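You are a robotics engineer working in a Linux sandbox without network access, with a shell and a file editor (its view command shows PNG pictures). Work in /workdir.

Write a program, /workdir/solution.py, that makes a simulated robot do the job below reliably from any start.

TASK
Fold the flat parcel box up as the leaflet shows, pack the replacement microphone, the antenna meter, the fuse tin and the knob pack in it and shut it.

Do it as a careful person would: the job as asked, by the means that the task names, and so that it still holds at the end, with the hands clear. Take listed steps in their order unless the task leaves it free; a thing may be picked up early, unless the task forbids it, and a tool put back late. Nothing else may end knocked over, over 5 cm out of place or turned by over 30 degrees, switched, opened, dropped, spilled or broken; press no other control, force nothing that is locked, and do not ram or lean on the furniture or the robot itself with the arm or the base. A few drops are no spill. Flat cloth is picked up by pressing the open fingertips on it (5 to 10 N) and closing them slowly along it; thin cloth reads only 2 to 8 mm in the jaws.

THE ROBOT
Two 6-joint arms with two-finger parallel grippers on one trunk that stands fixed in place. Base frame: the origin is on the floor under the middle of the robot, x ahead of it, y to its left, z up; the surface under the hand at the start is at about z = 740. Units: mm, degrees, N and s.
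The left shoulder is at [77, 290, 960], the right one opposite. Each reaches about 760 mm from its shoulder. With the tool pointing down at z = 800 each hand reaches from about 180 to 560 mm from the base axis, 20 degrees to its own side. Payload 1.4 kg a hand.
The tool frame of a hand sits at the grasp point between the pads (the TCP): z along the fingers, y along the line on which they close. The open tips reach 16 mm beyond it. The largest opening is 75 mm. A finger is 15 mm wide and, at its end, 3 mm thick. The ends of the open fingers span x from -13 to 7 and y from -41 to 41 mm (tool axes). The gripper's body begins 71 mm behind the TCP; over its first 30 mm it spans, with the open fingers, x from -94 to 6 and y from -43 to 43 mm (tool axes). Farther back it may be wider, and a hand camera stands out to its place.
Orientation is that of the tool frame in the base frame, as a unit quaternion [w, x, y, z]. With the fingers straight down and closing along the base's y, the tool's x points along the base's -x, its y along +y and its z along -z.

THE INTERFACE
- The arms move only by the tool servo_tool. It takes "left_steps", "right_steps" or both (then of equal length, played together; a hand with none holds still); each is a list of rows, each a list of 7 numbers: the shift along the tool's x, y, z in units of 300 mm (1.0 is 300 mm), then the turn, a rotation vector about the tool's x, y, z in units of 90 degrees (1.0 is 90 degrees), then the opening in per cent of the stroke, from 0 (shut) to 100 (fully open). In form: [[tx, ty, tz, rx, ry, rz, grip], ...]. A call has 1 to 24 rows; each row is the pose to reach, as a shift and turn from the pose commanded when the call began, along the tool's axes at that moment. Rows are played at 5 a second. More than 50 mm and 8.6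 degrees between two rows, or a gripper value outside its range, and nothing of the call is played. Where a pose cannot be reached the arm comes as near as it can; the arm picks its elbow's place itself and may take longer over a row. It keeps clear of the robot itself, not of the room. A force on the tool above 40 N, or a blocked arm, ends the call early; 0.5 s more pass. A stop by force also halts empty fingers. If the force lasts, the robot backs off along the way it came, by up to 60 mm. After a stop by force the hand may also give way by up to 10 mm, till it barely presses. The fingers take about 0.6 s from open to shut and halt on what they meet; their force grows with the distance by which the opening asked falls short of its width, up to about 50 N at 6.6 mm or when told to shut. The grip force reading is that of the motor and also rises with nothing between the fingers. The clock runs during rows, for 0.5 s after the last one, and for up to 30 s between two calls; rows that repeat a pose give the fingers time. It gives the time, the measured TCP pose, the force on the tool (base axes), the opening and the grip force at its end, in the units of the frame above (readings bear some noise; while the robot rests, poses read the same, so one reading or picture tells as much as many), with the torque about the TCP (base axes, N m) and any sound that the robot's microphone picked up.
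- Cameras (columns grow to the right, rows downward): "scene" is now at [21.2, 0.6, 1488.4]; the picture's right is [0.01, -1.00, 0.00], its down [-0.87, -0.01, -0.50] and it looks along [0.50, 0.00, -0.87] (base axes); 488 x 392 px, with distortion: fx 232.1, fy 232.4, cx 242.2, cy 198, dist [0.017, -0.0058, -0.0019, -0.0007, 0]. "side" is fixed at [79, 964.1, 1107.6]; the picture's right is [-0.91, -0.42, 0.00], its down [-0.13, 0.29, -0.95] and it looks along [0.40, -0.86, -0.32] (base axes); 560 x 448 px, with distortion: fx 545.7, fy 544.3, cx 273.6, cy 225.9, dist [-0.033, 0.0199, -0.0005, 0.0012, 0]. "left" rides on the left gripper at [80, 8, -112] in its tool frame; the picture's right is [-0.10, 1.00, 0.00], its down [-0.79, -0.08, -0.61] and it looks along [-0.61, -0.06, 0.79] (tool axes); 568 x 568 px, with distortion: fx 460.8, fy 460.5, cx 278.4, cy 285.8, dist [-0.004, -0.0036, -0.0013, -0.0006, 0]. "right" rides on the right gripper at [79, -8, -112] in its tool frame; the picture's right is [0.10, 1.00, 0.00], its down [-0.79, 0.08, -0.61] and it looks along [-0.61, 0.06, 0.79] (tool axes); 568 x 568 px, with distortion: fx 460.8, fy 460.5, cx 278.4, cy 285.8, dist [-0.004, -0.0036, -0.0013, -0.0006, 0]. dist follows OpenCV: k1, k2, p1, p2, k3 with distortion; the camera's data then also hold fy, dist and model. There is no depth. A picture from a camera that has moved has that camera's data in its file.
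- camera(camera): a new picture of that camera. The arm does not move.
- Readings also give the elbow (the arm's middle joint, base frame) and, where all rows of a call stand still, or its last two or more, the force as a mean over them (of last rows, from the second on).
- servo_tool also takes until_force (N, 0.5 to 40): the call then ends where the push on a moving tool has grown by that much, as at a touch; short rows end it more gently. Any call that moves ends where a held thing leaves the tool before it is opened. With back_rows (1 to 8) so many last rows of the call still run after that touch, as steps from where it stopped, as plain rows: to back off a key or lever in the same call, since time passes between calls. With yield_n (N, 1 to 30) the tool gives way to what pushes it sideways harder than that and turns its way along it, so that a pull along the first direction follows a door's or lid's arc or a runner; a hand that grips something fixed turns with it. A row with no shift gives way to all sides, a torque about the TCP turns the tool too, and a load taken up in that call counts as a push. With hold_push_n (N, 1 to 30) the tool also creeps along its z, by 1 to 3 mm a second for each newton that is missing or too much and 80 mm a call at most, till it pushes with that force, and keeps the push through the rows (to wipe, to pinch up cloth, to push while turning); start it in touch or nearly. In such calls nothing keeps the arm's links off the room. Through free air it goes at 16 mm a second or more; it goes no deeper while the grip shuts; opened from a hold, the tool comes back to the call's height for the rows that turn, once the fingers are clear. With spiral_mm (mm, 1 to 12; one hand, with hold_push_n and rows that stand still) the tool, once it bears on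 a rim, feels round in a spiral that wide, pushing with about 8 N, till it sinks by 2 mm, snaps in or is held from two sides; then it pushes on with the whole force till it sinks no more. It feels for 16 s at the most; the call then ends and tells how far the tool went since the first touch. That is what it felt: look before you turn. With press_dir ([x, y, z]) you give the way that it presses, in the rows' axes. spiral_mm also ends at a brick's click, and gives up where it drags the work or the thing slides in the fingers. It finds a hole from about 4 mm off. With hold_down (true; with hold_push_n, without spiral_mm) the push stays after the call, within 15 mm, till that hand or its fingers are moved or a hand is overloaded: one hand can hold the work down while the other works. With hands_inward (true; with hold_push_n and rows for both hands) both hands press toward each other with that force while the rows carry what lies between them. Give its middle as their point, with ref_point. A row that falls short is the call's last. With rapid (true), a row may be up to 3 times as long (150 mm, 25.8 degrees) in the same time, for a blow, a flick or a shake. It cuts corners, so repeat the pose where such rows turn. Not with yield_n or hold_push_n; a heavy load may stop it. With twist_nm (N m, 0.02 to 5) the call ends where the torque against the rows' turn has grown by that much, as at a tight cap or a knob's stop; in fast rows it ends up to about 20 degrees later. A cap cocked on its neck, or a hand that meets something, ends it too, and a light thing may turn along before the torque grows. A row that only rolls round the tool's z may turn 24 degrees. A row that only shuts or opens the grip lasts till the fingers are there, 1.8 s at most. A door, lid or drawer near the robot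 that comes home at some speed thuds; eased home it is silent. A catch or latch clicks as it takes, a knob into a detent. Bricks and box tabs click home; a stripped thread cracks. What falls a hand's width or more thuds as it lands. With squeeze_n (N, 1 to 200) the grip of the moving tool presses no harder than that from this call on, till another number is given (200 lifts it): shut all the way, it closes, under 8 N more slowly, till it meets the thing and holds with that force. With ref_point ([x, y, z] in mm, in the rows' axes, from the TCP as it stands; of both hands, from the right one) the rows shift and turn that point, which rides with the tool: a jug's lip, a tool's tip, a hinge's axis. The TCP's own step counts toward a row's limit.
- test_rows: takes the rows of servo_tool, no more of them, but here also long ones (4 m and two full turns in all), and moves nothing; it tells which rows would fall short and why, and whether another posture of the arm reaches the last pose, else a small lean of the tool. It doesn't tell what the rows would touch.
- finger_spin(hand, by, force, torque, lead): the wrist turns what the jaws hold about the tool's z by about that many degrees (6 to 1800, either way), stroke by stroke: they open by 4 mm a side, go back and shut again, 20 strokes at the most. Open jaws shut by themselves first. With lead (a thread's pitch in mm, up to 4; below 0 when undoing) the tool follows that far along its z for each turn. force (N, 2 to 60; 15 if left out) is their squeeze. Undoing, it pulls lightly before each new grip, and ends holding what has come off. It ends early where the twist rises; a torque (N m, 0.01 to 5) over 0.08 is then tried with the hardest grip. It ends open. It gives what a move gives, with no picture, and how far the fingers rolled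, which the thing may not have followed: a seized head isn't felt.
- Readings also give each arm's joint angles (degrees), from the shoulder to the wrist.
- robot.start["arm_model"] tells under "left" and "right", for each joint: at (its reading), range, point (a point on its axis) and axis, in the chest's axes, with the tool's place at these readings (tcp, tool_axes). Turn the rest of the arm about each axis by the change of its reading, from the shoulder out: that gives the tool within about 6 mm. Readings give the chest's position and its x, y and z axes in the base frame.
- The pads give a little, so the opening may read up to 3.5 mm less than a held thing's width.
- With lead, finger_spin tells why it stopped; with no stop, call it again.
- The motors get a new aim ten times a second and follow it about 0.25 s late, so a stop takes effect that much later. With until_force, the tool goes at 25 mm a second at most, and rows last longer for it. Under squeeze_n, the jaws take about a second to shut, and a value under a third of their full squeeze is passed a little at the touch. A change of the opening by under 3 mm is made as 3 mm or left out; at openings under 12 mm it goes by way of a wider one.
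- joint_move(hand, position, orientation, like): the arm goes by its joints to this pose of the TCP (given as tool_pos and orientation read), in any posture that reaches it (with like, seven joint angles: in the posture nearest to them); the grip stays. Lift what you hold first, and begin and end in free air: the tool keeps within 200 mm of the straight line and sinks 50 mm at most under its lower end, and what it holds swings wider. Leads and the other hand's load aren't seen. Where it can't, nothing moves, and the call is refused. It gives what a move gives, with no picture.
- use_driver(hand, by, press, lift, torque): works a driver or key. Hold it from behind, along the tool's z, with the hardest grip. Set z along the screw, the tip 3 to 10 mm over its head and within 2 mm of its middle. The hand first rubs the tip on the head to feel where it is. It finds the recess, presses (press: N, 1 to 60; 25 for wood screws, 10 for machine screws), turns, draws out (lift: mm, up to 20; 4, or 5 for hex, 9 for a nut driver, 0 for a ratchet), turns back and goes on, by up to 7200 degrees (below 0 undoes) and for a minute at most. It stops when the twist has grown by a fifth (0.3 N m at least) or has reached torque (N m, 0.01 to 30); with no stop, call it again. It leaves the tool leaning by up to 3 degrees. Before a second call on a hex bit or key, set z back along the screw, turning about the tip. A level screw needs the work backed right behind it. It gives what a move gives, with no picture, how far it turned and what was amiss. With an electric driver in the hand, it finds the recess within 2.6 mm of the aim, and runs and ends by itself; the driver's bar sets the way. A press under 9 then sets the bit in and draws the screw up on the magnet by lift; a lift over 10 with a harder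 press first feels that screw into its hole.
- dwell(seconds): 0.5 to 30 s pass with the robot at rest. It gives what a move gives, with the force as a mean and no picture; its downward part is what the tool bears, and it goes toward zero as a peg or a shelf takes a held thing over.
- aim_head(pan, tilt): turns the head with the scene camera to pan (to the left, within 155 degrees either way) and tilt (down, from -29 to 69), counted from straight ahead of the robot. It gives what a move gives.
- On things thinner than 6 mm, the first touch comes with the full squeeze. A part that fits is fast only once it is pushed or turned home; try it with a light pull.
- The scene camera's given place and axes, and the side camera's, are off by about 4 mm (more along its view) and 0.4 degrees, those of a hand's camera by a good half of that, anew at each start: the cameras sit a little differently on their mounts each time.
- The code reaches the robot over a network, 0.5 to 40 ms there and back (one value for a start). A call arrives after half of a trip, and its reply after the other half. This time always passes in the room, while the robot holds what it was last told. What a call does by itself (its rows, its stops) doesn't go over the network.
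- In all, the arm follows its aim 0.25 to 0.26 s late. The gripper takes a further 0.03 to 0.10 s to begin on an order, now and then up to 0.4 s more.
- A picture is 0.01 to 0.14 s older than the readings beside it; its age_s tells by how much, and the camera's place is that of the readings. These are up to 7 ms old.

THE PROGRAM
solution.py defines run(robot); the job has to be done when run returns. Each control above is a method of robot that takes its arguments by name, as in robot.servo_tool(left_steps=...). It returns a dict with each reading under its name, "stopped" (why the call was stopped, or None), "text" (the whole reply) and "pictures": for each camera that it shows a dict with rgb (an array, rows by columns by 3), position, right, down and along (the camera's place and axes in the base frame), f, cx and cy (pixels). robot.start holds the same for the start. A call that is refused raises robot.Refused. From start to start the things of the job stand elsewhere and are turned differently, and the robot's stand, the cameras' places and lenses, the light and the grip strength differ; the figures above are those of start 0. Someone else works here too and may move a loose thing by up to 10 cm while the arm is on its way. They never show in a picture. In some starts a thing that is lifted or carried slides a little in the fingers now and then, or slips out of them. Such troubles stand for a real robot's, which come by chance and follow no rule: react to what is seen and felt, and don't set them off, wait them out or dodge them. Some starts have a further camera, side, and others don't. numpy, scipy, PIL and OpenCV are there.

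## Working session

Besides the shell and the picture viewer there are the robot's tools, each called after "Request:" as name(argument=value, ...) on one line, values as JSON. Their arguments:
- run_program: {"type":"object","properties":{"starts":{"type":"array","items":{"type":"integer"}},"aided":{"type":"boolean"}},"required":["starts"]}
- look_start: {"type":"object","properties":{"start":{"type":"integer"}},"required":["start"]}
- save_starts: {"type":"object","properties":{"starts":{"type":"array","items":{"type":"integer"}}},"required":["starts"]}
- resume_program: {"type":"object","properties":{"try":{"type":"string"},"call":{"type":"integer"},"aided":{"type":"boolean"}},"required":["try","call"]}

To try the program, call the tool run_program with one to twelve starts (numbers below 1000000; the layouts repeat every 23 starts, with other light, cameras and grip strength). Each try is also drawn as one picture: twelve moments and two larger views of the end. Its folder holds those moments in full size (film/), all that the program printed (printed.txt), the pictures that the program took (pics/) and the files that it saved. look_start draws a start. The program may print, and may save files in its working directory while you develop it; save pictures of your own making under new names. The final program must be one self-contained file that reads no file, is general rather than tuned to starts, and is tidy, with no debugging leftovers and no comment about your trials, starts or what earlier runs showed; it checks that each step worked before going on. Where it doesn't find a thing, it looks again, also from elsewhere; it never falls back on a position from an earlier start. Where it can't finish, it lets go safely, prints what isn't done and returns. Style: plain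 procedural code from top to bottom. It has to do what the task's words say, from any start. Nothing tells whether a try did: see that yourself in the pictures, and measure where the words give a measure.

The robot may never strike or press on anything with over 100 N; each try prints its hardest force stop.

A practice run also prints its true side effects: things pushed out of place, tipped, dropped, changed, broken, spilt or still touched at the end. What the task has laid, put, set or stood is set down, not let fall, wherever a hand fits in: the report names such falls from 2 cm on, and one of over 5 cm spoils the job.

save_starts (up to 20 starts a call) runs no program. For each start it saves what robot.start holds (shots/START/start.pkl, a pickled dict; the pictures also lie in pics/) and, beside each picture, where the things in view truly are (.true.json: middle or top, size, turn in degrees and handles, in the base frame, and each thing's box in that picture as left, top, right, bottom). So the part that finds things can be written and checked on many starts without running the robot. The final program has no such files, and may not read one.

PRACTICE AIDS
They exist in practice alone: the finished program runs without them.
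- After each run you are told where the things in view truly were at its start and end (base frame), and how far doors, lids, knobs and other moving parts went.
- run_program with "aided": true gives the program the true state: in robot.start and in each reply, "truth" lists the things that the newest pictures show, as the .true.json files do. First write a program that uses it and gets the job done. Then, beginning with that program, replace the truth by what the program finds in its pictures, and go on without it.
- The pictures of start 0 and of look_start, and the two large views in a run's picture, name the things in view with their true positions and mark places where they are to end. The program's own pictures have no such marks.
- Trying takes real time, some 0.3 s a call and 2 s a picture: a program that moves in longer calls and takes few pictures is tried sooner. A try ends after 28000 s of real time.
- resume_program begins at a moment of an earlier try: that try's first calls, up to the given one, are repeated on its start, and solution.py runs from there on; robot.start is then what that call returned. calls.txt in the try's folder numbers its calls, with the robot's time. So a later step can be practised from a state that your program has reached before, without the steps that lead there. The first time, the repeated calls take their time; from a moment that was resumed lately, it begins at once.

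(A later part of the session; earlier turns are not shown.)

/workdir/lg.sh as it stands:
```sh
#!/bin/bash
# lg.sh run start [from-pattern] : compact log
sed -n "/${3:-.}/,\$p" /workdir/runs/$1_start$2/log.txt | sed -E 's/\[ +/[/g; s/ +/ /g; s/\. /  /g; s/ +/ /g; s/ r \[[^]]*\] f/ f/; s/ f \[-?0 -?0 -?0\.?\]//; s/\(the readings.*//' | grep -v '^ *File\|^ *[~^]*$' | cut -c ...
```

```bash
cd /workdir && cat src/f_lid.py src/g_items.py
```

```text
# ---------------------------------------------------------------- the lid

STATIONS = {'lid': (402, 77, 8), 'wings': (405, 70, 27), 'flap': (405, 110, -3), 'shut': (393, 66, 5)}
LID_GRIP = ([-15, 319, 0], [.34, -.94, 0], -X)      # on the flat blank: the place, the fingers' way, the camera's side
FLAP_GRIP = ([-22, 319, 0], [.5, -.866, 0], -X)


def wall_pose():
    return front_pose(-75.8, 42, 0)


def carry_box(station):
    """Slide the box by its front wall to a station and press it onto the table there."""
    hand = 'right'
    park('left')
    if ARM[hand]['force'].any():
        move(hand, (where(hand), None), rows=3)
    else:
        grab(hand, wall_pose, 45, {}, 9, 40)
    before, stops = S['box'].copy(), []
    slip = where(hand) - wall_pose()[0]
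    for share in np.linspace(0, 1, 9)[1:]:
        S['box'] = before + (STATIONS[station] - before) * share
        p, R = wall_pose()
        stops.append((p + slip, R))
    move(hand, *stops, step=12, angle=3)
    settle(hand, within=2)
    move(hand, (None, None), force=(0, 0, -12), rows=5)
    st(hand, 'carried')


def lid_ranges(*names):
    return {key: span for name in ('back', 'lid') + names for key, span in about(name, 16).items()}


def take(name, grip, gap, ranges, **angles):
    grab('left', lambda: on_panel(name, *grip, **angles), gap, ranges, back=60)
    S['fold'].update(angles)


def bend(name, grip, angles, force=(0, 0, 0)):
    """Move the panel in the left hand's fingers so that the creases come to these angles."""
    start = {key: S['fold'][key] for key in angles}
    count = int(max(abs(angles[key] - start[key]) for key in angles) / 5) + 1
    stops = [on_panel(name, *grip, **{key: start[key] + (angles[key] - start[key]) * i / count for key in angles})
             for i in range(1, count + 1)]
    move('left', *stops, step=14, force=force)
    S['fold'].update(angles)


def raise_lid():
    """Lift the lid by its flap, crease the back wall and then the lid."""
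    hand = 'left'
    pinch_up('flap', (-10, 288.3, 0), (0, 1, 0), (-1, 0, 0), 53, lambda: S['fold']['flap'] > 17, back=12)
    take('flap', LID_GRIP, 46, about('flap', 12), flap=46)
    bend('flap', LID_GRIP, dict(back=20, flap=35, lid=3))
    for back, lid, flap in (45, 6, 22), (70, 9, 10), (90, 14, 0):
        bend('flap', LID_GRIP, dict(back=back, flap=flap, lid=lid), 2 * rot(way(1, 0, 0), back) @ way(0, 1, 0))
    move(hand, (None, None), force=way(0, -1.2, 2), rest=2)
    call('dwell', seconds=4)
    st(hand, 'back set')
    ARM[hand]['force'] = way(0, -.5, -6)
    for back, lid, flap in (82, 22, 3), (76, 27, 6), (66, 36, 8), (56, 46, 10), (48, 54, 10), (44, 58, 10), (44, 58, 10):
        S['fold'].update(back=back, lid=lid, flap=flap)
        steer(hand, on_panel('flap', *LID_GRIP), most=14, step=5, rows=3)
        st(hand, 'lid')
    call('dwell', seconds=4)
    bend('flap', LID_GRIP, dict(back=45, lid=28, flap=15))
    let_go(hand)
    inspect(hand, {'back': (5, 70), 'lid': (0, 60), 'flap': (-10, 50)})
    if S['fold']['back'] < 22 or S['fold']['lid'] < 10:
        raise GiveUp('the lid does not stay up')


def fold_wing(e):
    hand, name = 'left', ENDS[e] + ' wing'
    grip = ([e * 133, 247, 0], -Y, -e * X)
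    for most in (156, 160, 163):
        now = int(S['fold'][name])
        first = max(range(now, now + 40, 2), key=lambda a: min(4, room_at(hand, *on_panel(name, *grip, **{name: a}))))
        take(name, grip, 66 if now < 40 else 44, lid_ranges(), **{name: first})
        for back, lid, angle in (50, 24, max(80, first)), (55, 26, 130), (58, 28, most):
            bend(name, grip, {'back': back, 'lid': lid, name: angle})
        call('dwell', seconds=4)
        st(hand, 'wing')
        bend(name, grip, {'back': 45, 'lid': 22, name: springs_to(most)})
        let_go(hand)
        inspect(hand, {name: (0, 115), **lid_ranges()})
        if S['fold'][name] > 82:
            return
    raise GiveUp('the %s does not stay in' % name)


def fold_flap():
    hand = 'left'
    for _ in range(3):
        take('flap', FLAP_GRIP, 66, {**lid_ranges(), **about('flap', 25)})
        bend('flap', FLAP_GRIP, dict(back=20, flap=max(50, S['fold']['flap']), lid=24))
        bend('flap', FLAP_GRIP, dict(back=13, flap=104, lid=24), way(0, 3, 1))
        call('dwell', seconds=4)
        st(hand, 'flap')
        bend('flap', FLAP_GRIP, dict(back=30, lid=30, flap=58))
        let_go(hand)
        inspect(hand, {**lid_ranges(), 'flap': (0, 80)})
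        if S['fold']['flap'] > 40:
            return
    raise GiveUp('the flap does not stay in')


def fold_lid():
    carry_box('lid')
    raise_lid()
    carry_box('wings')
    for e in ENDS:
        fold_wing(e)
    carry_box('flap')
    fold_flap()
    carry_box('shut')
    let_go('right', 36, 60)


def lid_pose(back, lid, s, aside=0.):
    """The left hand's pose with its shut fingertips on the outside of the lid, s from its crease."""
    p = on_panel('lid', [0, 140.2 + s, -3.5 - aside], -Y, -X, back=back, lid=lid)[0]
    lean = np.interp(back + lid, (50, 100, 180), (70, 45, 35))
    return p, rot(way(0, 1, 0), -28) @ tilted(way(-1, 0, 0), way(0, 1, 0), lean)


def flap_pose(lid, flap, aside=0.):
    """The right hand's pose with the side of its shut fingers at the flap's edge."""
    edge = on_panel('flap', [0, 341.3, 0], -Y, -X, back=90, lid=lid, flap=flap)[0]
    return edge + way(0, -5 - aside, -12), front_pose(0, 0, 6)[1]


def shut_lid():
    """The left hand brings the lid over while the right one steadies the box and then tucks the flap in."""
    hand = 'left'
    move('right', approach('right', lambda: front_pose(-92, 50, 40, 0), 40, 0, {}), step=10)
    settle('right', within=2)
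    move('right', front_pose(-82.5, 50, 40, 0), step=3)
    st('right', 'stop')
    behind = lambda: lid_pose(S['fold']['back'], S['fold']['lid'], 25, 8)
    p, R = behind()
    travel(hand, p - 45 * R[:, 2], R, 0)
    move(hand, behind(), step=10)
    settle(hand, within=2)
    back, lid = S['fold']['back'], S['fold']['lid']
    for share in np.linspace(0, 1, 6):
        steer(hand, lid_pose(back + (90 - back) * share, lid + 9 * share, 25), step=8)
    st(hand, 'raise')
    for angle, s in zip(np.linspace(lid + 9, 58, 6), (28, 40, 55, 70, 85, 95)):
        steer(hand, lid_pose(90, angle, s), step=6)
    st(hand, 'lid')
    S['fold'].update(back=90, lid=58)
    move('right', front_pose(-125, 60, 40, 0), flap_pose(58, S['fold']['flap'], 35), step=12)
    settle('right', within=3)
    look('right', {**about('lid', 12), **about('flap', 20)}, 3)
    flap = S['fold']['flap']
    move('right', flap_pose(58, flap, 8), step=12)
    for angle in np.linspace(flap, 106, 7):
        steer('right', flap_pose(58, angle), step=4)
    st('right', 'flap')
    for lid in 62, 66, 70, 74:
        steer(hand, lid_pose(90, lid, 95), step=4)
        steer('right', front_pose(-66, 77, 6, 0), step=4)
    st(hand, 'in')
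    S['fold'].update(lid=74, flap=99)
    move('right', front_pose(-120, 82, 15, 0), step=8)
    look('right', {**about('lid', 14), 'flap': (30, 115)}, 3)
    for lid in 80, 85, 88, 90, 90:
        steer(hand, lid_pose(90, lid, 100), most=12, step=4)
        st(hand, 'down')
    call('dwell', seconds=4)
    S['fold'].update(lid=90, flap=90)
    lift_off(hand)
    park('right')
    inspect(hand, {'lid': (60, 100)})
    st(hand, 'shut')
    if S['fold']['lid'] < 84:
        raise GiveUp('the lid does not stay shut')


# ---------------------------------------------------------------- handling the things

PAD = np.array([-2., 0, 8])         # the point between the pads that holds a thing's middle
OVER = 82.                          # how high a thing is lifted to pass over the box's walls
SLOTS = {'antenna meter': (36, 30), 'fuse tin': (-46, 32), 'knob pack': (42, -25), 'microphone': (-42, -23)}
GRIPS = sorted(((side + twist, pitch, roll) for side in (0, 180) for twist in (0, -14, 14, -27, 27)
                for pitch in (0, 8, 16, 20, 24, 28, 34, 40, 45, -10, -20, -28) for roll in (0, -6, 6, -12, 12)),
               key=lambda grip: abs((grip[0] + 90) % 180 - 90) / 2 + abs(grip[1] - 8) / 4 + abs(grip[2]))


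def grip_pose(name, pose, spin, pitch, roll=0):
    """The fingertips' place and the tool's axes for holding a thing that lies at this pose."""
    R = rot(Z, pose[2] + spin) @ rot(X, roll) @ rot(Y, pitch) @ frame(-Z, X)
    height = max(ITEMS[name][0][2] / 2 + 2, 11 + 28 * np.sin(np.radians(abs(roll))))
    return to_room((floor_under(pose) + height) * Z, pose) + R @ (TIP - PAD), R


def aloft(p, R, inside):
    """Where a held thing is carried: clear of the other things or, to go in or out of the box, of its walls."""
    return p + 45 * Z - inside * (OVER - 45) * R[:, 2] / -R[2, 2]


def workable(hand, name, pose, grip, gap, points, room):
    """Whether a hand gets to a thing at this pose with this grip, and away again."""
    p, R = grip_pose(name, pose, *grip)
    stops = (p, p + OVER * Z) if floor_under(pose) else (p, p - 65 * R[:, 2], aloft(p, R, False), aloft(p, R, True))
    return all(room_at(hand, at, R) > 4 for at in stops) and hand_room(p, R, gap, points) > room


def plan_move(name, goals, hands=('right', 'left')):
    """A hand and its grip on a thing as it lies, and the first of the goals at which it can set it down."""
    pose, points, width = S['items'][name], obstacles(name), ITEMS[name][0][1]
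    for hand in hands:
        tried = set()
        for spin, pitch, roll in GRIPS:
            gap = width + 9 if floor_under(pose) else 75 if spin % 180 or roll else width + 24
            if (spin // 90 in (1, 2), pitch) in tried or not workable(
                    hand, name, pose, (spin, pitch, roll), gap, points, -3 if floor_under(pose) else 3):
                continue
            tried.add((spin // 90 in (1, 2), pitch))
            for goal in goals:
                spare, room = (5, -3) if floor_under(goal) else (18, 6)
                if workable(hand, name, goal, (round(spin / 180) * 180, pitch), width + spare, points, room):
                    return hand, (spin, pitch, roll), gap, goal
    return None


def sight(hand, name, reach=35, picture=None):
    """Find a thing in a hand's picture, near where it is thought to be."""
    picture, pose = picture or photo(hand), S['items'][name]
    names = [other for other in DARK if other not in S['packed']] if name in DARK and not floor_under(pose) else []
    fits = {other: fit_item(picture, other, pose, reach, picture['hidden'], floor_under(pose)) for other in {name, *names}}
    best = max(fits, key=lambda other: fits[other][1] + .05 * (other == name))
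    found, score = fits[best]
    sighted(name, best, found, score)
    if score < (.5 if name in DARK else .75):
        return False
    S['items'][name], S['items'][best] = S['items'][best], found
    return best == name


def shift_item(name, goals):
    """Take a thing and set it down at one of the goals. Tells whether it is still known where it is."""
    width, hover, hands = ITEMS[name][0][1], None, ('right', 'left')
    for _ in range(5):
        choice = plan_move(name, goals, hands)
        if choice is None:
            return hover is not None
        hand, grip, gap, goal = choice
        p, R = grip_pose(name, S['items'][name], *grip)
        if hover and hand == hands[0] and np.linalg.norm(p - hover[0]) < 14 and np.linalg.norm(turn_of(R @ hover[1].T)) < 16:
            break
        hover, hands = (p, R), (hand, *set(SIDE) - {hand})
        park(hands[1])
        travel(hand, p + OVER * Z if floor_under(S['items'][name]) else p - 65 * R[:, 2], R, gap)
        settle(hand, within=3)
        if not sight(hand, name):
            return False
    else:
        return True
    move(hand, (p + 60 * Z if floor_under(S['items'][name]) else p - 35 * R[:, 2], R), gap=gap, step=20)
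    settle(hand, within=2)
    move(hand, (p, R), step=8, rest=1)
    st(hand, 'around %s %s' % (name, grip))
    held = np.linalg.norm(where(hand) - p) < 8
    if held:
        move(hand, (None, None), gap=0, squeeze=25, rest=4)
        st(hand, 'took')
        held = width - 10 < opening(hand) < width + 6 and carry_item(hand, name, grip, goal)
    if held:
        move(hand, (where(hand), None))
    move(hand, (None, None), gap=min(75, max(opening(hand), width - 4) + (9 if held and floor_under(goal) else 18)), rest=2)
    p, R = true_pose(hand, ARM[hand]['q'])
    p = p + R @ TIP
    move(hand, (p + 30 * Z, R), step=8)
    move(hand, (p + OVER * Z if floor_under(goal) and held else p + 30 * Z - 45 * R[:, 2], R), step=20)
    move(hand, (None, None), gap=75)
    settle(hand, within=3)
    picture = photo(hand)
    found = sight(hand, name, 30, picture)
    if found and floor_under(goal):
        look(hand, picture=picture)
    return found


def carry_item(hand, name, grip, goal):
    """Lift a held thing, bring it to its goal and set it down. Tells whether it stayed in the fingers."""
    start, inside = S['items'][name], floor_under(goal) > 0
    kept = lambda: opening(hand) > ITEMS[name][0][1] - 10
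    p, R = grip_pose(name, start, *grip)
    move(hand, (p + 10 * Z, R), step=5, rest=2)
    if kept():
        stops = [p + OVER * Z] if floor_under(start) else [aloft(p, R, False), aloft(p, R, inside)]
        move(hand, *[(stop, R) for stop in stops], step=15)
    if not kept():
        return False
    pose = lambda goal: grip_pose(name, goal, round(grip[0] / 180) * 180, grip[1])
    p, R = pose(goal)
    play({hand: sweep_joints(hand, nearest(hand, p + (OVER if inside else 45) * Z, R, TIP))})
    settle(hand, within=2)
    st(hand, 'over')
    S['items'][name] = goal
    if not kept():
        return False
    picture, shift = photo(hand), where(hand) - p
    expected = goal + np.r_[shift[:2], 0]
    found, score = max((match_item(picture, name, expected, 22, goal[2] + flip + np.arange(-20, 21, 2), picture['hidden'],
                                   floor_under(goal) + shift[2]) for flip in ((0, 180) if name in DARK else (0,))), key=lambda fit: fit[1])
    off = np.r_[(found - expected)[:2], (found[2] - goal[2] + 90) % 180 - 90] * (score > (.42 if name in DARK else .55))
    print('   in hand', off, round(score, 2))
    if inside:
        slot = in_box(goal)
        blot(picture, picture['hidden'], corners_of(name, expected + off, 5) + shift[2] * Z)
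        look(hand, picture=picture)
        goal = S['items'][name] = np.r_[place(*slot[:2], 0)[:2], S['box'][2] + slot[2]]
    p, R = pose(goal - [0, 0, off[2] * inside])
    p = p - np.r_[off[:2], 0]
    move(hand, (p + (70 if inside else 32) * Z, R), step=15)
    settle(hand, within=1.5)
    move(hand, (p + 12 * Z, R), step=10)
    move(hand, (p - 2 * Z, R), step=3, rest=1)
    st(hand, 'down')
    return kept()


def way_room(name, pose):
    """How far a thing lies from where the box, and the fingers that fold it, will have to go."""
    stations = [S['box'] + (S['work'] - S['box']) * share for share in np.linspace(0, 1, 6)]
    shapes = [to_room(np.c_[BLANK, np.zeros(len(BLANK))], pose)[:, :2] for pose in stations] + [[(345, -56), (410, -56)]]
    hull = cv2.convexHull(np.vstack(shapes).astype(np.float32))
    corners = corners_of(name, pose)[:4, :2]
    rim = np.vstack([np.linspace(a, b, 4, endpoint=False) for a, b in zip(corners, np.roll(corners, 1, 0))])
    return -max(cv2.pointPolygonTest(hull, tuple(point), True) for point in rim)


def free_spots(name):
    """Poses on the table at which a thing may wait: out of the way, apart from the others and easy to pack from."""
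    near, right = S['table']
    others = [to_room(TOPS[other], pose) for other, pose in S['items'].items() if other != name]
    others = cKDTree(np.vstack(others + [leaflet_points()])[:, :2])
    spots = []
    for x in np.arange(max(near + 35, 270), 620, 15):
        for y in np.arange(20, max(right + 25, -330), -12):
            reach = np.hypot(x - 60, y + 300)
            for yaw in (0, 30, 60, 90, -30) if reach < 470 else (0, 30) if reach < 570 else ():
                pose = np.array([x, y, yaw], float)
                room = others.query(to_room(TOPS[name][::3], pose)[:, :2])[0].min()
                if room > 16 and (corners_of(name, pose)[:, :2] > [near - 4, right - 4]).all() and way_room(name, pose) > 20:
                    cost = abs(reach - 400) / 12 + abs(yaw) / 10 + np.hypot(*(pose - S['items'][name])[:2]) / 25
                    spots.append((cost - min(room, 36) - min(x - near, y - right, 50) / 2, pose))
    spots = [pose for cost, pose in sorted(spots, key=lambda spot: spot[0])]
    return [pose + [0, 0, flip] for pose in spots[:12] + spots[12::6][:20] for flip in (0, 180)]


def find_loose():
    """Find the things that are not packed yet: on the table, else in the box."""
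    names = [name for name in ITEMS if name not in S['packed']]
    if find_items(names):
        return
    for name in set(names) - set(S['items']):
        S['items'][name] = S['box'].copy()
        pose = viewpoint('right', place(0, 0, 0), 0, 20, 0, 270)
        if not (pose and travel('right', *pose, 75) and sight('right', name, 75)):
            raise GiveUp('the %s was not found' % name)


def move_aside(name):
    spots = free_spots(name)
    return plan_move(name, spots) is not None and (shift_item(name, spots) or find_loose() or True)


def clear_table():
    """Move aside the things that lie where the box is to be folded."""
    for _ in range(10):
        find_loose()
        names = sorted((name for name in ITEMS if way_room(name, S['items'][name]) < 14),
                       key=lambda name: S['items'][name][1])
        if not names:
            return
        if not any([move_aside(name) for name in names]):
            break
    raise GiveUp('there is no room to fold the box')


def lies_packed(name):
    """Whether a thing lies in the box, clear of where the lid's wings and flap will go."""
    corners = (corners_of(name, S['items'][name]) - place(0, 0, 0)) @ heading()
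    return (np.abs(corners[:, 0]) < 88).all() and (np.abs(corners[:, 1] - 4) < 66).all()


def pack():
    find_loose()
    for _ in range(16):
        loose = [name for name in SLOTS if name not in S['packed']]
        if not loose:
            return
        slots = {name: [np.r_[place(*SLOTS[name], 0)[:2], S['box'][2] + flip] for flip in (0, 180)] for name in loose}
        name = next((name for name in loose if plan_move(name, slots[name], ('right',))), None)
        if name is None:
            if not any(move_aside(name) for name in loose):
                break
        elif not shift_item(name, slots[name]):
            find_loose()
        elif lies_packed(name):
            S['packed'].add(name)
    raise GiveUp('not all the things could be packed')
```

```bash
cd /workdir && for s in 7 9 21; do echo "== $s"; ./lg.sh 042 $s "MARK fold_front" | head -70; done
```

```text
== 7
MARK fold_front call 371 t 588.9
 look 376 left moved [1 -2.4 -0.3] share 0.82 n 119 err [0.1 -4.2 0 ] inner 0/1 u1.8 s0.8
[383] press l [-23.1 -137.4 3.5] e [-1.1 -1.2 -0.7] f [0 0 -18.] op 74.5 0.0 RBE=87 RS=85 box [399, 173, 742] 0 0 
[385] sq l [-22.2 -141.3 3.8] e [-0.2 -4 -0.3] f [0 0 -18.] op 64.0 8.6 box [399, 172, 742] 0 0 
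[387] roll 40 l [-23.1 -139.8 4.7] e [-1.1 -2.2 -0.6] f [0 0 -18.] op 60.5 7.5 IW=24 LFE=96 LS=86 RFE=89 RS=86 WT=19 box [399, 173, 741] 0 0 
 look 394 left moved [-0.3 -0.3 0.1] share 0.68 n 102 err [-0.2 -4 0.3] inner 14/9 u1.8 s0.6
 look 399 left moved [-1.6 1.8 0.2] share 0.84 n 159 err [-1.8 -2.3 0.4]
[404] hold l [-4.5 37.3 4.1] e [-4.5 2.3 -0.8] f [0 0 -20.] op 0.0 0.1 IW=8? LFE=87 RFE=87 RS=85 WT=5 box [399, 173, 741] 0 0 
 look 409 right moved [0.9 1.5 0.6] share 0.79 n 160 err [-0.9 -0.8 1 ]
[416] floor r [-11.9 -219.6 0.5] e [-1.9 -0.6 -0.2] f [0 0 -6.] op 0.0 9.4 box [399, 173, 741] 0 0 
[419] touch r [-10.1 -205 3.9] e [-0.1 0 1.3] f [0 2 0.] op 0.0 10.2 IW=7 box [399, 173, 741] 0 0 
[427] up r [-5.6 -60.2 106.8] e [4.4 4.8 6.8] f [-0.6 1.4 -1.3] op 0.0 10.3 FW=76 IW=23 WT=31 box [399, 173, 741] 0 0 
 NOTE 437 stopped in row 2 (right hand): the held thing left the tool; the commanded pose is now the measured one []
[440] straddle r [-6.6 -50.1 24.7] e [3.4 0.7 11.5] f [0.4 1.6 -4.4] op 30.1 2.5 FW=90 IW=56 LFE=91 LS=90 RFE=91 RS=90 WT=96 box [399, 173, 741] 0 0 ROOM 8
[441] squeezed r [-6.4 -75.8 25.2] e [3.6 -3.8 14.2] op 8.4 49.0 IW=110 LFE=89 RFE=89 WT=69 box [399, 173, 741] 0 0 ROOM 11
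 look 450 right moved [0.7 -0 -0.2] share 0.91 n 129 err [-0.5 -1.1 0.6]
[460] seated r [-15.7 -79.3 64.4] e [-5.7 -3.5 -2.2] f [0 0 -14.] op 3.1 0.2 IW=108 box [399, 173, 741] 0 0 ROOM 13
 look 467 right moved [2.7 0.7 0.2] share 0.94 n 175 err [2.2 -0.4 0.7]
[477] seated r [-54.4 -76.6 62.7] e [-4.4 -0.8 -3.4] f [0 0 -18.] op 3.1 0.8 LS=88 RS=88 box [399, 173, 742] 0 0 
 look 486 right moved [0.8 -0.5 -0.3] share 0.95 n 102 err [2.9 -0.6 0.6]
[496] seated r [39.1 -78.1 63 ] e [-5.9 -2.3 -4.3] f [0 0 -18.] op 3.1 0.4 box [399, 173, 742] 0 0 
 look 503 right moved [-2.8 -1.2 0.2] share 0.96 n 120 err [0.2 -1.8 0.8]
[512] seated r [-6.9 -78.4 56.8] e [-6.9 -2.6 -9.2] f [0 0 -26.] op 3.1 0.5 IW=107 box [399, 173, 742] 0 0 
Traceback (most recent call last):
<run_path>.GiveUp: the tabs of the front wall did not click home
FAILED in fold_front: GiveUp('the tabs of the front wall did not click home') FW=89 IW=107 LBE=87 LFE=89 LS=88 RBE=87 RFE=89 RS=88 WT=69 box [399, 173, 742] 0 0
== 9
MARK fold_front call 371 t 602.4
 look 375 left moved [1.2 -0 0.1] share 0.72 n 110 err [-3.8 -1.9 -0.2] inner 1/1 u1.8 s0.8
[381] press l [-22.9 -136.6 0.5] e [-0.9 -0.4 -2.3] f [0 0 -18.] op 74.6 0.1 RBE=87 box [394, 174, 742] 0 0 
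[383] sq l [-22.3 -139.9 1.5] e [-0.3 -3 -1.3] f [0 0 -18.] op 65.0 7.9 box [394, 174, 742] 0 0 
[385] roll 40 l [-25.1 -142.5 4.8] e [-3.1 -2.1 -1.5] f [0 0 -18.] op 54.1 6.9 IW=32 RFE=84 WT=9 box [394, 176, 742] 0 0 
 look 391 left moved [-0.1 2.8 -0.2] share 0.77 n 117 err [-4.5 -2.1 -0.2] inner 9/11 u1.8 s0.9
 look 396 left moved [-3.7 -0.9 0.2] share 0.82 n 164 err [-8.1 -3 -0 ]
[402] hold l [-4.3 37.4 1.8] e [-4.3 2.4 -1.9] f [0 0 -20.] op 0.0 0.0 IW=10? WT=-1 box [394, 177, 741] 0 0 
 look 407 right moved [1.8 2.7 0.3] share 0.90 n 166 err [-6.3 -0.3 0.2]
[414] floor r [-11.1 -219.6 -0 ] e [-1.1 -0.6 -0.3] f [0 0 -6.] op 0.0 36.7 box [394, 177, 741] 0 0 
[417] touch r [-11.3 -205.4 3.2] e [-1.3 -0.4 0.9] f [0 2 0.] op 0.0 37.7 IW=9 box [394, 177, 741] 0 0 
[425] up r [-8.5 -59.3 106.5] e [1.5 5.7 6.5] f [-0 1.1 -1 ] op 0.0 36.5 FW=80 IW=40 RFE=88 RS=84 WT=9 box [394, 177, 741] 0 0 
 NOTE 436 stopped in row 2 (right hand): the held thing left the tool; the commanded pose is now the measured one []
[438] straddle r [-6.9 -48.4 27.9] e [3.1 2.4 14.7] f [0.3 0.6 -2.4] op 30.4 4.8 FW=90 IW=126 LFE=89 RFE=89 RS=86 WT=22 box [394, 177, 741] 0 0 ROOM 7
[439] squeezed r [-6.3 -75 25.2] e [3.7 -3 14.2] op 8.2 40.5 IW=122 LS=87 RS=87 WT=56 box [394, 177, 741] 0 0 ROOM 10
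 look 449 right moved [2.1 1.7 -0.1] share 0.50 n 60 err [-4.3 1.2 0.3]
 look 449 right moved [2.7 2.6 -0.2] share 0.50 n 60 err [-3.7 2.1 0.2]
 look 456 right moved [1.9 3.5 -0.2] share 0.69 n 299 err [-4.4 2.8 0 ]
[470] seated r [-13.6 -66.3 61.2] e [-3.6 9.5 -4.1] f [0 0 -14.] op 3.6 0.1 FW=58 IW=89 LFE=98 LS=89 RFE=94 RS=90 WT=29 box [394, 177, 741] 0 0 ROOM 12
 look 477 right moved [1.3 0.9 -0.4] share 0.63 n 101 err [-3.1 3.9 -0.2]
[486] seated r [-52 -67.7 60.7] e [-2 8.1 -5.7] f [0 0 -18.] op 3.6 0.1 LFE=101 RFE=98 box [394, 177, 741] 0 0 
 look 495 right moved [1.1 6.7 0.2] share 0.61 n 53 err [-2.2 10.8 -0.1]
[505] seated r [31.5 -81.8 44.7] e [-13.5 -6 -4.4] f [0 0 -18.] op 3.6 0.0 FW=37 IW=73 LFE=87 LS=85 RFE=88 RS=92 WT=25 box [394, 177, 742] 0 0 
 look 511 right moved [0.6 -6.6 -0.2] share 0.72 n 70 err [-1.4 4.1 -0.3]
[521] seated r [-24.8 -104.7 -3 ] e [-24.8 -28.9 -30.9] f [0 0 -26.] op 3.3 0.1 FW=0 IW=65 RS=86 WT=21 box [394, 177, 742] 0 1 
Traceback (most recent call last):
<run_path>.GiveUp: the tabs of the front wall did not click home
FAILED in fold_front: GiveUp('the tabs of the front wall did not click home') FW=13 IW=65 LBE=87 LFE=87 LS=85 RBE=87 RFE=87 RS=86 WT=21 box [394, 177, 742] 0 0
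== 21
MARK fold_front call 438 t 675.6
 look 444 left moved [-0.6 -1.4 -0.1] share 0.75 n 112 err [5.3 -4.8 -0.1] inner -0/0 u1.8 s0.8
[452] press l [-25.5 -135.4 -0.2] e [-3.5 0.8 -2.7] f [0 0 -18.] op 74.2 0.0 RBE=87 box [394, 175, 742] 3 0 
[454] sq l [-24.1 -142 1.2] e [-2.1 -3.7 -1.2] f [0 0 -18.] op 62.1 5.8 box [394, 175, 742] 3 0 
[456] roll 40 l [-29.6 -141.9 2.8] e [-7.6 -2.9 -2 ] f [0 0 -18.] op 54.8 5.4 IW=33 LFE=91 RFE=85 WT=8 box [395, 175, 741] 3 0 
 look 463 left moved [0.8 0.7 -0.3] share 0.70 n 107 err [5.7 -4.3 -0.1] inner 9/11 u1.9 s0.8
 look 469 left moved [-2.7 0.4 -0.2] share 0.90 n 174 err [3 -3.9 -0.3]
[475] hold l [-5.1 35.5 2.6] e [-5.1 0.5 -1.3] f [0 0 -20.] op 0.0 14.0 IW=10? LFE=86 WT=-1 box [395, 175, 741] 3 0 
 look 480 right moved [-0.7 4.1 0.4] share 0.91 n 166 err [2.3 0.1 0.1]
[487] floor r [-14.8 -221.7 -3.7] e [-4.8 -2.7 -1.1] f [0 0 -6.] op 0.0 26.5 box [395, 175, 741] 3 0 
[490] touch r [-9.2 -205.8 1.7] e [0.8 -0.8 2.3] f [0 2 0.] op 0.0 26.9 box [395, 175, 741] 3 0 
[498] up r [-11.2 -62.3 102.6] e [-1.2 2.7 2.6] f [-0.1 1.6 -0.4] op 0.0 26.8 FW=84 IW=34 LFE=88 RFE=88 RS=85 WT=7 box [395, 175, 741] 3 0 ROOM 39
 NOTE 510 None [('right hand out of reach, approached as far as the arm can', 'row 2 (row 2: the arm would meet the other arm; short by 3.0 mm and 1.0 degrees)')]
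[510] straddle r [-5.3 -47.6 33.7] e [1.3 -1.5 -0.1] f [-0.1 0.1 -0 ] op 36.2 45.5 FW=90 IW=27 LFE=91 RFE=91 WT=4 box [395, 176, 741] 3 0 ROOM 5
[511] squeezed r [-3.4 -71.8 36.6] e [6.6 0.2 25.6] op 34.8 48.7 IW=23 box [395, 176, 741] 3 0 ROOM 7
[512] squeezed r [0.3 -71 38.4] e [10.3 1 27.4] op 34.6 46.9 IW=19 LFE=90 RFE=90 WT=1 box [395, 176, 741] 3 0 ROOM 12
[513] squeezed r [-1.6 -66.4 38.5] e [8.4 5.6 27.5] op 34.0 45.0 IW=14 WT=0 box [395, 176, 741] 3 0 ROOM 23
[514] squeezed r [-3 -75.7 37.4] e [7 -3.7 26.4] op 34.6 47.1 IW=23 WT=3 box [395, 176, 741] 3 0 ROOM 2
[515] squeezed r [-0.7 -67 40.4] e [9.3 5 29.4] op 33.5 41.9 IW=10 WT=-2 box [395, 176, 741] 2 0 ROOM 6
 NOTE 517 stopped in row 4 (right hand): the held thing left the tool; the commanded pose is now the measured one []
 look 519 right moved [-0.7 4.5 -0.5] share 0.61 n 84 err [2 4 -0.] front 76/68 u0.6 s0.8 inner 1/17 u1.9 s0.8
 NOTE 520 stopped in row 6 (left hand): the force on the tool passed its limit at 42 N 
 NOTE 523 stopped in row 2 (right hand): the held thing left the tool; the commanded pose is now the measured one []
 look 525 right moved [1.8 -7.3 -0.4] share 0.79 n 77 err [6.4 1.6 1.4]
[534] floor r [-16 -179.7 31 ] e [-6 39.3 9.7] f [0 0 -6.] op 3.5 50.2 BW=2 FW=11 IW=36 LFE=86 LS=85 RFE=87 WT=5 box [393, 160, 741] 2 0 ROOM 13
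[537] touch r [-12.6 -175.8 38.5] e [-2.6 29.2 15.3] f [-0 2 0.] op 3.0 50.0 FW=16 IW=32 box [393, 159, 741] 3 0 
[545] up r [-11.8 -101.5 91.3] e [-1.8 -36.5 -8.7] f [0.8 5.8 -1.4] op 2.4 50.1 FW=91 IW=-18 LFE=104 RFE=104 WT=-3 box [392, 158, 741] 2 0 
[557] straddle r [-3.1 -61.1 33.1] e [6.9 -10.2 20 ] f [0.3 3.8 -4.6] op 35.9 46.8 IW=18 LFE=107 LS=81 RFE=116 RS=83 WT=11 box [392, 158, 741] 2 0 ROOM 7
[558] squeezed r [0.3 -91.5 39.6] e [10.3 -19.5 28.6] op 34.0 46.8 IW=14 LFE=99 RFE=103 WT=8 box [392, 158, 741] 2 0 ROOM 11
[559] squeezed r [0.2 -86.9 38.7] e [10.2 -14.9 27.7] op 33.8 45.8 IW=9 WT=6 box [392, 158, 741] 2 0 ROOM 16
[560] squeezed r [-0.1 -81.8 39.2] e [9.9 -9.8 28.2] op 33.5 43.9 IW=5 WT=5 box [392, 158, 741] 2 0 ROOM 27
[561] squeezed r [-0.5 -94.5 39.7] e [9.5 -22.5 28.7] op 34.0 47.4 IW=16 LFE=102 RFE=106 WT=9 box [392, 158, 741] 2 0 ROOM 5
[562] squeezed r [-0.6 -80.8 38.6] e [9.4 -8.8 27.6] op 33.5 44.2 IW=4 LFE=99 RFE=103 WT=4 box [392, 159, 741] 2 0 ROOM 8
 NOTE 564 stopped in row 3 (right hand): the held thing left the tool; the commanded pose is now the measured one []
 look 566 right moved [-6.6 -0.4 -0 ] share 0.36 n 42 err [-0.8 13.4 -0.3] front 34/66 u3.9 s0.2 inner 49/5 u5.2 s0.2
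 look 566 right moved [-8.3 1.3 0.8] share 0.33 n 41 err [-2.5 15.1 0.5] front 32/66 u4.7 s0.1 inner 52/5 u6.4 s0.2
 look 573 right moved [-4 -17.1 0.6] share 0.80 n 287 err [1.8 -3.3 0.3] front 51/51 u0.7 s0.7 inner 5/3 u1.0 s0.8
 look 580 right moved [-3.9 2.1 -0.4] share 0.88 n 96 err [-2.1 -1.3 -0.1]
[589] floor r [-14.9 -224.9 -3.5] e [-4.9 -5.9 -0.3] f [0 0 -6.] op 0.0 37.5 FW=51 IW=2 LFE=86 RFE=87 WT=1 box [392, 159, 741] 2 0 ROOM 16
[592] touch r [-5.4 -200.6 3.3] e [4.6 4.4 4.6] f [-0 2 0.] op 0.0 37.5 box [392, 159, 741] 2 0 
[600] up r [-7 -69.6 100.2] e [3 -4.6 0.2] f [-1.1 1.9 0.8] op 0.0 37.8 FW=90 IW=11 LFE=90 RFE=90 WT=6 box [392, 159, 741] 2 0 
 NOTE 610 stopped in row 3 (right hand): the held thing left the tool; the commanded pose is now the measured one []
 NOTE 612 stopped in row 6 (right hand): the held thing left the tool; the commanded pose is now the measured one []
 NOTE 614 stopped in row 6 (right hand): the held thing left the tool; the commanded pose is now the measured one []
[615] straddle r [-6.2 -50 40 ] e [-0 0 0.] op 29.7 5.0 IW=118 LFE=89 LS=85 RFE=89 RS=85 WT=21 box [392, 159, 741] 2 0 ROOM 22
[616] squeezed r [-5.2 -75.5 35.4] e [4.8 -3.5 24.4] op 9.2 47.2 IW=124 LS=87 RS=87 WT=51 box [392, 159, 741] 2 0 ROOM 27
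 look 626 right moved [4 -0 -0.1] share 0.62 n 73 err [1.9 -1.9 -0.2]
[636] seated r [-14.3 -75.7 63.1] e [-4.3 0.1 -2.6] f [0 0 -14.] op 2.2 1.0 FW=51 IW=90 LFE=87 RFE=87 WT=26 box [392, 159, 741] 2 0 ROOM 28
 look 643 right moved [2.7 -0.3 0.3] share 0.70 n 119 err [4.6 -2 0.1]
[651] seated r [-55.3 -75.9 61.7] e [-5.3 -0.1 -4.2] f [0 0 -18.] op 2.2 0.6 box [392, 159, 741] 2 0 
 look 660 right moved [0.5 0.9 -0 ] share 0.54 n 53 err [5 -1.2 0.1]
 look 660 right moved [0.7 1.3 -0.1] share 0.55 n 53 err [5.2 -0.7 0 ]
 look 664 right moved [-2.2 -1.8 -0.3] share 0.67 n 247 err [2.2 -3.9 -0.1]
[680] seated r [39.9 -73 58.7] e [-5.1 2.8 -5.4] f [0 0 -18.] op 2.2 0.8 IW=93 LFE=92 LS=89 RFE=92 RS=89 box [393, 159, 741] 2 0 
 look 687 right moved [2.9 6.3 -0.4] share 0.67 n 76 err [4.7 2.6 -0.7]
[697] seated r [-9 -79.4 51.6] e [-9 -3.6 -13.7] f [0 0 -26.] op 1.9 0.0 FW=38 IW=96 LFE=89 RFE=90 WT=27 box [393, 159, 741] 2 0 
Traceback (most recent call last):
<run_path>.GiveUp: the tabs of the front wall did not click home
FAILED in fold_front: GiveUp('the tabs of the front wall did not click home') BW=3 FW=43 IW=72 LBE=86 LFE=86 LS=86 RBE=86 RFE=87 RS=86 WT=22 box [393, 159, 741] 2 0
```

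```bash
cd /workdir && cat lib.py && ls dev && grep -l "click" dev/* ; ls runs/042_start7 runs/042_start7/pics | head -40
```

```text
import glob
exec(''.join(open(f).read() for f in ['/workdir/src/a_kin.py','/workdir/src/b_move.py','/workdir/src/c_see.py','/workdir/src/cc_track.py','/workdir/src/cd_things.py']+sorted(glob.glob('/workdir/src/[d-z]_*.py'))))
import pickle,json,time,sys
from PIL import Image
np.set_printoptions(precision=2,suppress=True,linewidth=200)
TNAMES = {'front': 'front wall', 'top': 'wall top', 'inner': 'inner wall', 'back': 'back wall', 'lid': 'lid', 'flap': 'lid flap'}
for _e, _n in (('near', 'left'), ('far', 'right')):
    TNAMES.update({_e + ' side': _n + ' side', _e + ' wing': _n + ' lid wing', _e + ' front ear': _n + ' front ear', _e + ' back ear': _n + ' back ear'})
def load(l):
    ARM.update(l['arm']); S['box']=np.array(l['box'])
    T=l['truth']; S['fold']={k:T.get(v,{}).get('now',0.) for k,v in TNAMES.items()} if T else dict(l['fold'])
    p=prepare(l['pic'],l['cam'],{h:(l['q'][h],l['op'][h]) for h in SIDE})
    return p
def overlay(p,camera,pose,fold,scale=1):
    im=cv2.resize(p['rgb'],None,fx=scale,fy=scale,interpolation=cv2.INTER_CUBIC).copy()
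    h=cv2.resize(p['hidden'],None,fx=scale,fy=scale,interpolation=cv2.INTER_NEAREST)
    cv2.drawContours(im,cv2.findContours(h,cv2.RETR_LIST,cv2.CHAIN_APPROX_NONE)[0],-1,(0,120,255),1)
    m=visible_marks(p,camera,panel_frames(pose,fold),fold,MARK_PANEL>=0)
    for at,ac,b,line,rim in zip(m['at'],m['across'],m['band'],m['line'],m['rim']):
        a=((at+.5)*scale-.5); c=a+ac*b*scale
        cv2.circle(im,tuple(np.round(a).astype(int).tolist()),1,(255,0,255) if line else (0,255,0) if rim else (0,255,255),-1)
        if b>1: cv2.circle(im,tuple(np.round(c).astype(int).tolist()),1,(255,0,0),-1)
    return im
def sheet(ims,n,out='v/a.png',labels=None):
    H=max(i.shape[0] for i in ims); W=max(i.shape[1] for i in ims)
    im=np.zeros((((len(ims)-1)//n+1)*H,n*W,3),np.uint8)
    for i,t in enumerate(ims):
        t=np.ascontiguousarray(t)
        if labels: cv2.putText(t,labels[i],(2,14),0,.5,(255,255,0),1)
        im[i//n*H:i//n*H+t.shape[0],i%n*W:i%n*W+t.shape[1]]=t
    Image.fromarray(im).save(out)
base.py
e1.py
e10.py
e2.py
e3.py
e4.py
e5.py
e6.py
e7.py
e8.py
e9.py
mot.py
probe.py
vis.py
x1.py
x10.py
x11.py
x12.py
x13.py
x14.py
x15.py
x16.py
x17.py
x2.py
x3.py
x4.py
x5.py
x6.py
x7.py
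x8.py
x9.py
runs/042_start7:
calls.pkl
calls.txt
ck_clear_table.pkl
ck_fold_ears.pkl
ck_fold_front.pkl
ck_fold_sides.pkl
film
film.png
log.pkl
log.txt
pics
printed.txt
solution.py

runs/042_start7/pics:
000_left.json
000_left.png
000_right.json
000_right.png
000_scene.json
000_scene.png
000_side.json
000_side.png
003_scene.json
003_scene.png
007_left.json
007_left.png
012_left.json
012_left.png
015_left.json
015_left.png
020_left.json
020_left.png
025_left.json
025_left.png
029_left.json
029_left.png
033_left.json
033_left.png
```

View /workdir/runs/042_start7/film.png

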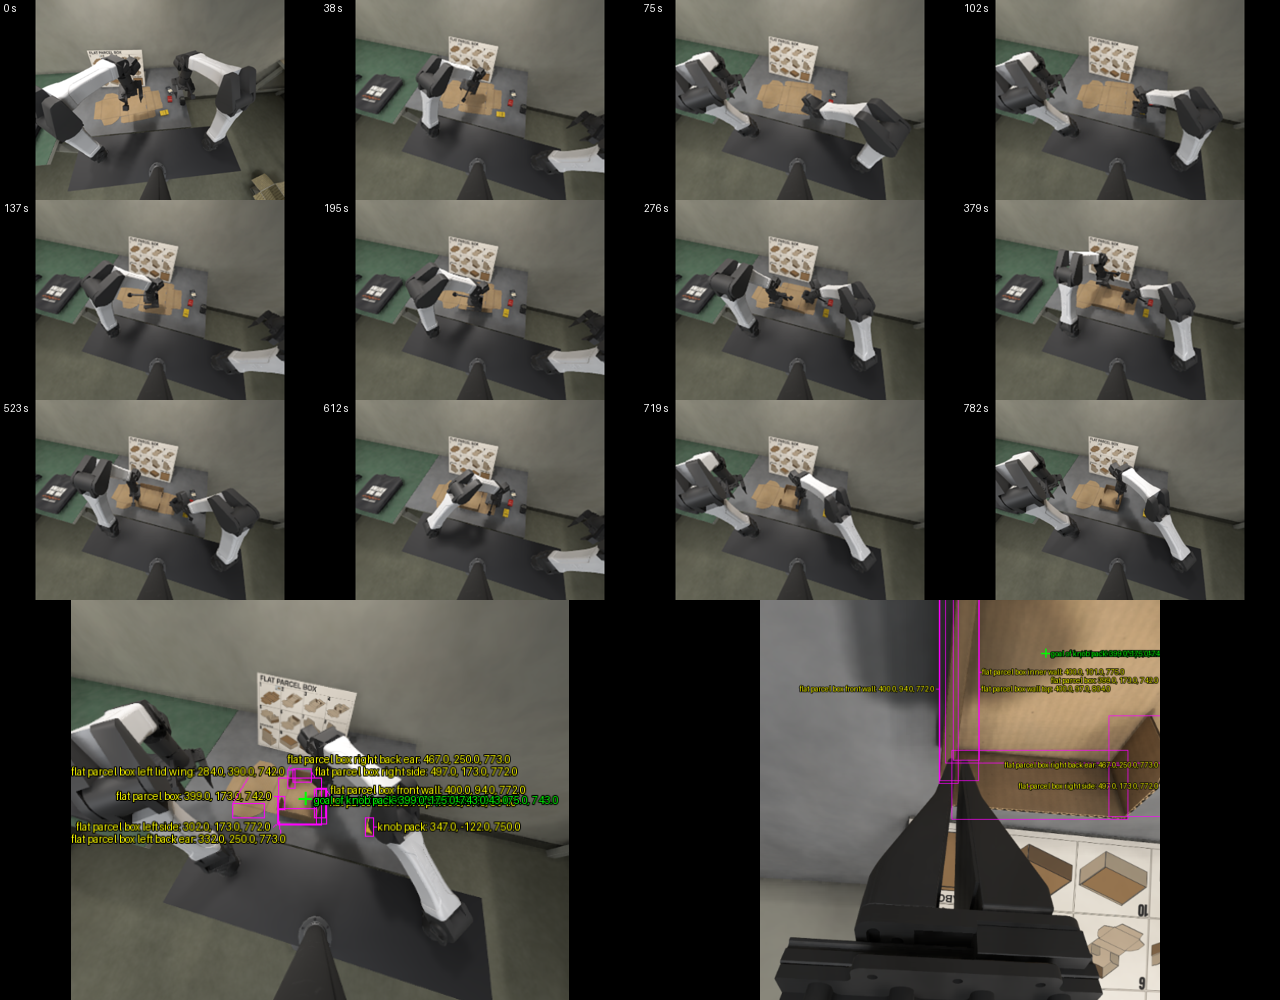

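```bash
cd /workdir && grep -l -i "click" runs/*/printed.txt runs/*/log.txt runs/*/calls.txt 2>/dev/null | head -20
```

```text
runs/031_start7/printed.txt
runs/042_start21/printed.txt
runs/042_start7/printed.txt
runs/042_start9/printed.txt
runs/042_start21/log.txt
runs/042_start7/log.txt
runs/042_start9/log.txt
```

```bash
cd /workdir && for r in 027 028 029 030 031; do ls -d runs/${r}_*; done; sed -E 's/ +/ /g' runs/031_start7/printed.txt | cut -c1-260 | head -30; echo; sed -E 's/ +/ /g' runs/030_start7/printed.txt | cut -c1-260 | tail -32
```

```text
runs/027_start7
runs/028_start7
runs/029_start7
runs/030_start7
runs/031_start7
 travel right wanted 18 got 18
 HEARD ['heard: click, click']
 NOTE 463 None [('heard', 'click, click')]
[465] seated r [-11.8 -75.2 64.6] e [-1.8 0.6 -1.8] r [-0.1 0.5 0.4] f [ 0. 0. -14.] op 3.1 0.1 FW=89 IW=98 LBE=81 LFE=89 LS=88 RBE=88 RFE=89 RS=88 WT=80 box [386, 178, 742] -2 0 
[466] up r [-10.2 -74.8 89.4] e [ 1.6 0.3 -5.2] r [0. 0.2 0.2] f [0. 0. 0.] op 3.1 0.1 box [386, 175, 742] -2 0 
[481] wall held r [-11.1 -77.7 39.1] e [-1.1 -1.9 -2.9] r [-0.3 0.2 -0.1] f [0. 0. 0.] op 8.8 37.4 box [386, 172, 742] -1 0 
[490] carried r [-15.2 -76.1 34.6] e [-4.9 -4.1 -7.4] r [-1.2 1.1 0.3] f [ 0. 0. -12.] op 8.8 37.5 box [402, 77, 741] 8 0 
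MARK carried call 490 t 756.5
[502] press l [-11.8 285.4 3.3] e [-1.8 2.1 -0.1] r [0.5 0.2 0.2] f [ 0. 0. -12.] op 67.5 0.3 box [402, 77, 741] 8 0 
[504] sq l [-10.8 288.9 3.5] e [-0.8 1.8 0.2] r [0.1 0. 0.2] f [ 0. 0. -12.] op 51.4 10.3 box [402, 77, 741] 8 0 
[505] roll 10 l [-10.5 289.1 4.3] e [-0.5 3.8 0.9] r [ 0.4 -0.3 -0. ] f [ 0. 0. -12.] op 51.4 8.4 LF=13 box [402, 77, 741] 8 0 
[506] roll 20 l [-11.1 288.7 4.2] e [-1.1 3.3 0.8] r [ 0.1 0.3 -0.1] f [ 0. 0. -12.] op 51.1 6.2 LF=23 box [402, 77, 741] 8 0 
[507] roll 30 l [-10.4 290.2 5.1] e [-0.4 3.6 1.1] r [ 0.7 0.2 -0.1] f [ 0. 0. -12.] op 48.6 9.8 LF=33 box [402, 77, 741] 8 0 
[508] roll 44 l [-10.5 289.5 5.7] e [-0.5 3.1 1.3] r [ 0.3 0.2 -0.2] f [ 0. 0. -12.] op 48.3 8.1 LF=47 box [402, 77, 741] 8 0 
[509] back l [ -9.6 291. 5.4] e [0.4 5.7 2. ] r [ 1.7 -0.4 0. ] f [ 0. 0. -12.] op 47.9 7.7 LF=24 box [402, 77, 741] 8 0 
[511] clear l [ -1.3 321. 57.5] e [8.7 1.2 3.4] r [ 0.5 -2. 0.3] f [0. 0. 0.] op 74.9 0.0 LF=20 box [402, 77, 741] 8 0 
 travel left wanted 11 got 11
[521] took flap l [-13.7 308.8 24.5] e [ 1.3 -0.8 0.9] r [-0.8 -0.2 0.7] f [0. 0. 0.] op 2.4 22.0 LF=44 box [402, 77, 741] 8 0 
[522] raised l [-11.2 292.6 100.4] e [ 3.8 -0.7 2.1] r [-0.3 -0.2 0. ] f [0. 1.9 0.7] op 2.4 21.8 L=9 LF=31 box [402, 77, 742] 8 0 
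[523] raised l [-11.3 240.7 176.4] e [ 3.7 3.2 -2. ] r [ 1.3 -0.9 0.2] f [-0. 1.4 1.4] op 2.4 22.3 L=15 LF=23 WT=81 box [401, 78, 743] 8 1 
[524] raised l [ -8.7 160.9 225.7] e [ 6.3 7.6 -3. ] r [ 2.2 -1. 0.6] f [-0. 0.7 1.9] op 2.4 21.7 LF=15 box [401, 77, 742] 8 0 
[525] raised l [ -7.7 74.8 240.6] e [ 7.3 5.3 -0.3] r [ 1.6 -1.3 0. ] f [-0. -0. 2.] op 2.4 22.4 L=13 LF=10 box [401, 77, 741] 9 0 
[531] rest l [-24.9 232.6 240.9] e [ 2.3 -3.3 0.2] r [ 0. -0.5 -0.3] f [0. 0. 0.] op 36.4 0.1 LBE=83 L=4? LF=19 box [401, 77, 741] 9 0 
MARK raised call 531 t 823.6
[537] carried r [-14.7 -75.6 34.2] e [-5.8 -0.2 -7.8] r [-0.3 1.3 -0.1] f [ 0. 0. -12.] op 8.8 37.6 box [406, 72, 741] 24 0 
Traceback (most recent call last):

[439] down 105 r [-10.4 -27.4 57.4] e [-0.4 1.2 4.9] r [0.9 0.6 0.4] f [ 0.8 0.1 -4.1] op 56.3 0.9 IW=37 WT=67 box [386, 178, 741] -2 0 ROOM 21
[440] down 120 r [ -9.3 -34.5 38.9] e [ 0.7 -2.5 -2.1] r [-0.4 -0. -0.1] f [ 0.7 0.3 -4. ] op 52.1 0.6 IW=39 RFE=93 RS=89 WT=88 box [386, 178, 741] -2 0 ROOM 20
[441] down 135 r [ -8.5 -36. 32. ] e [1.5 1.5 2.2] r [ 0.6 -0.1 0.2] f [ 0.6 0.3 -4.2] op 44.4 0.3 FW=88 RFE=90 WT=96 box [386, 178, 741] -2 0 ROOM 21
[442] down 150 r [ -7.4 -44.6 22.5] e [2.6 1.6 2.4] r [ 0.6 0. -0.2] f [ 0.4 0.2 -4.4] op 37.1 0.5 IW=52 box [386, 178, 741] -2 0 ROOM 23
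[443] down 158 r [ -7.2 -49.3 17.9] e [2.8 2.7 1.9] r [ 0.6 -0.3 0.1] f [ 0.3 0.1 -4.5] op 30.1 0.7 IW=59 box [386, 178, 741] -2 0 ROOM 20
MARK straddle call 443 t 695.5
[444] squeezed r [ -6. -67.2 17. ] e [4. 4.8 3. ] r [1.5 0. 0. ] f [ 0. 0. -2.] op 24.8 12.8 IW=65 box [386, 178, 741] -2 0 ROOM 21
 z of: [60.0, -10.0]
chest position: [-0.2, -0.1, 959.9]
chest axes: [[1.0, 0.0, 0.0003], [0.0, 1.0, 0.0002], [-0.0003, -0.0002, 1.0]]
head pan, tilt: [15.1, 62.1]
stops so far: 1, the hardest at 40 N
[445] squeezed r [ -6.3 -67.6 16.9] e [3.7 4.4 2.9] r [1.4 0.1 0. ] f [ 0. 0. -2.] op 24.1 23.0 IW=69 WT=93 box [386, 178, 741] -2 0 ROOM 22
 z of: [60.0, -10.0]
chest position: [-0.2, -0.1, 959.9]
chest axes: [[1.0, 0.0, 0.0003], [0.0, 1.0, 0.0002], [-0.0003, -0.0002, 1.0]]
head pan, tilt: [15.1, 62.1]
stops so far: 1, the hardest at 40 N
[446] squeezed r [ -6.2 -67.4 17.4] e [3.8 4.6 3.4] r [ 1.4 0.1 -0.1] f [ 0. 0. -2.] op 22.8 29.5 IW=75 WT=88 box [386, 178, 741] -2 0 ROOM 22
 z of: [60.0, -10.0]
chest position: [-0.2, -0.1, 959.9]
chest axes: [[1.0, 0.0, 0.0004], [0.0, 1.0, 0.0003], [-0.0004, -0.0003, 1.0]]
head pan, tilt: [15.1, 62.1]
stops so far: 1, the hardest at 40 N
[447] squeezed r [ -6. -74.8 17.5] e [ 4. -2.8 3.5] r [-0.2 0. -0.3] f [ 0. 0. -2.] op 8.8 37.0 FW=89 IW=108 WT=71 box [386, 178, 741] -2 0 ROOM 22
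 z of: [60.0, -10.0]
chest position: [-0.2, -0.1, 959.9]
chest axes: [[1.0, 0.0, 0.0004], [0.0, 1.0, 0.0002], [-0.0004, -0.0002, 1.0]]
head pan, tilt: [15.1, 62.1]
stops so far: 1, the hardest at 40 N
[450] rest r [-10.6 -97.7 97.2] e [-0.6 -7.7 -2.8] r [-2.3 0.3 -0.9] f [0. 0. 0.] op 33.6 0.0 IW=101 WT=77 box [386, 178, 741] -2 0 ROOM 22
MARK front call 451 t 706.3
```

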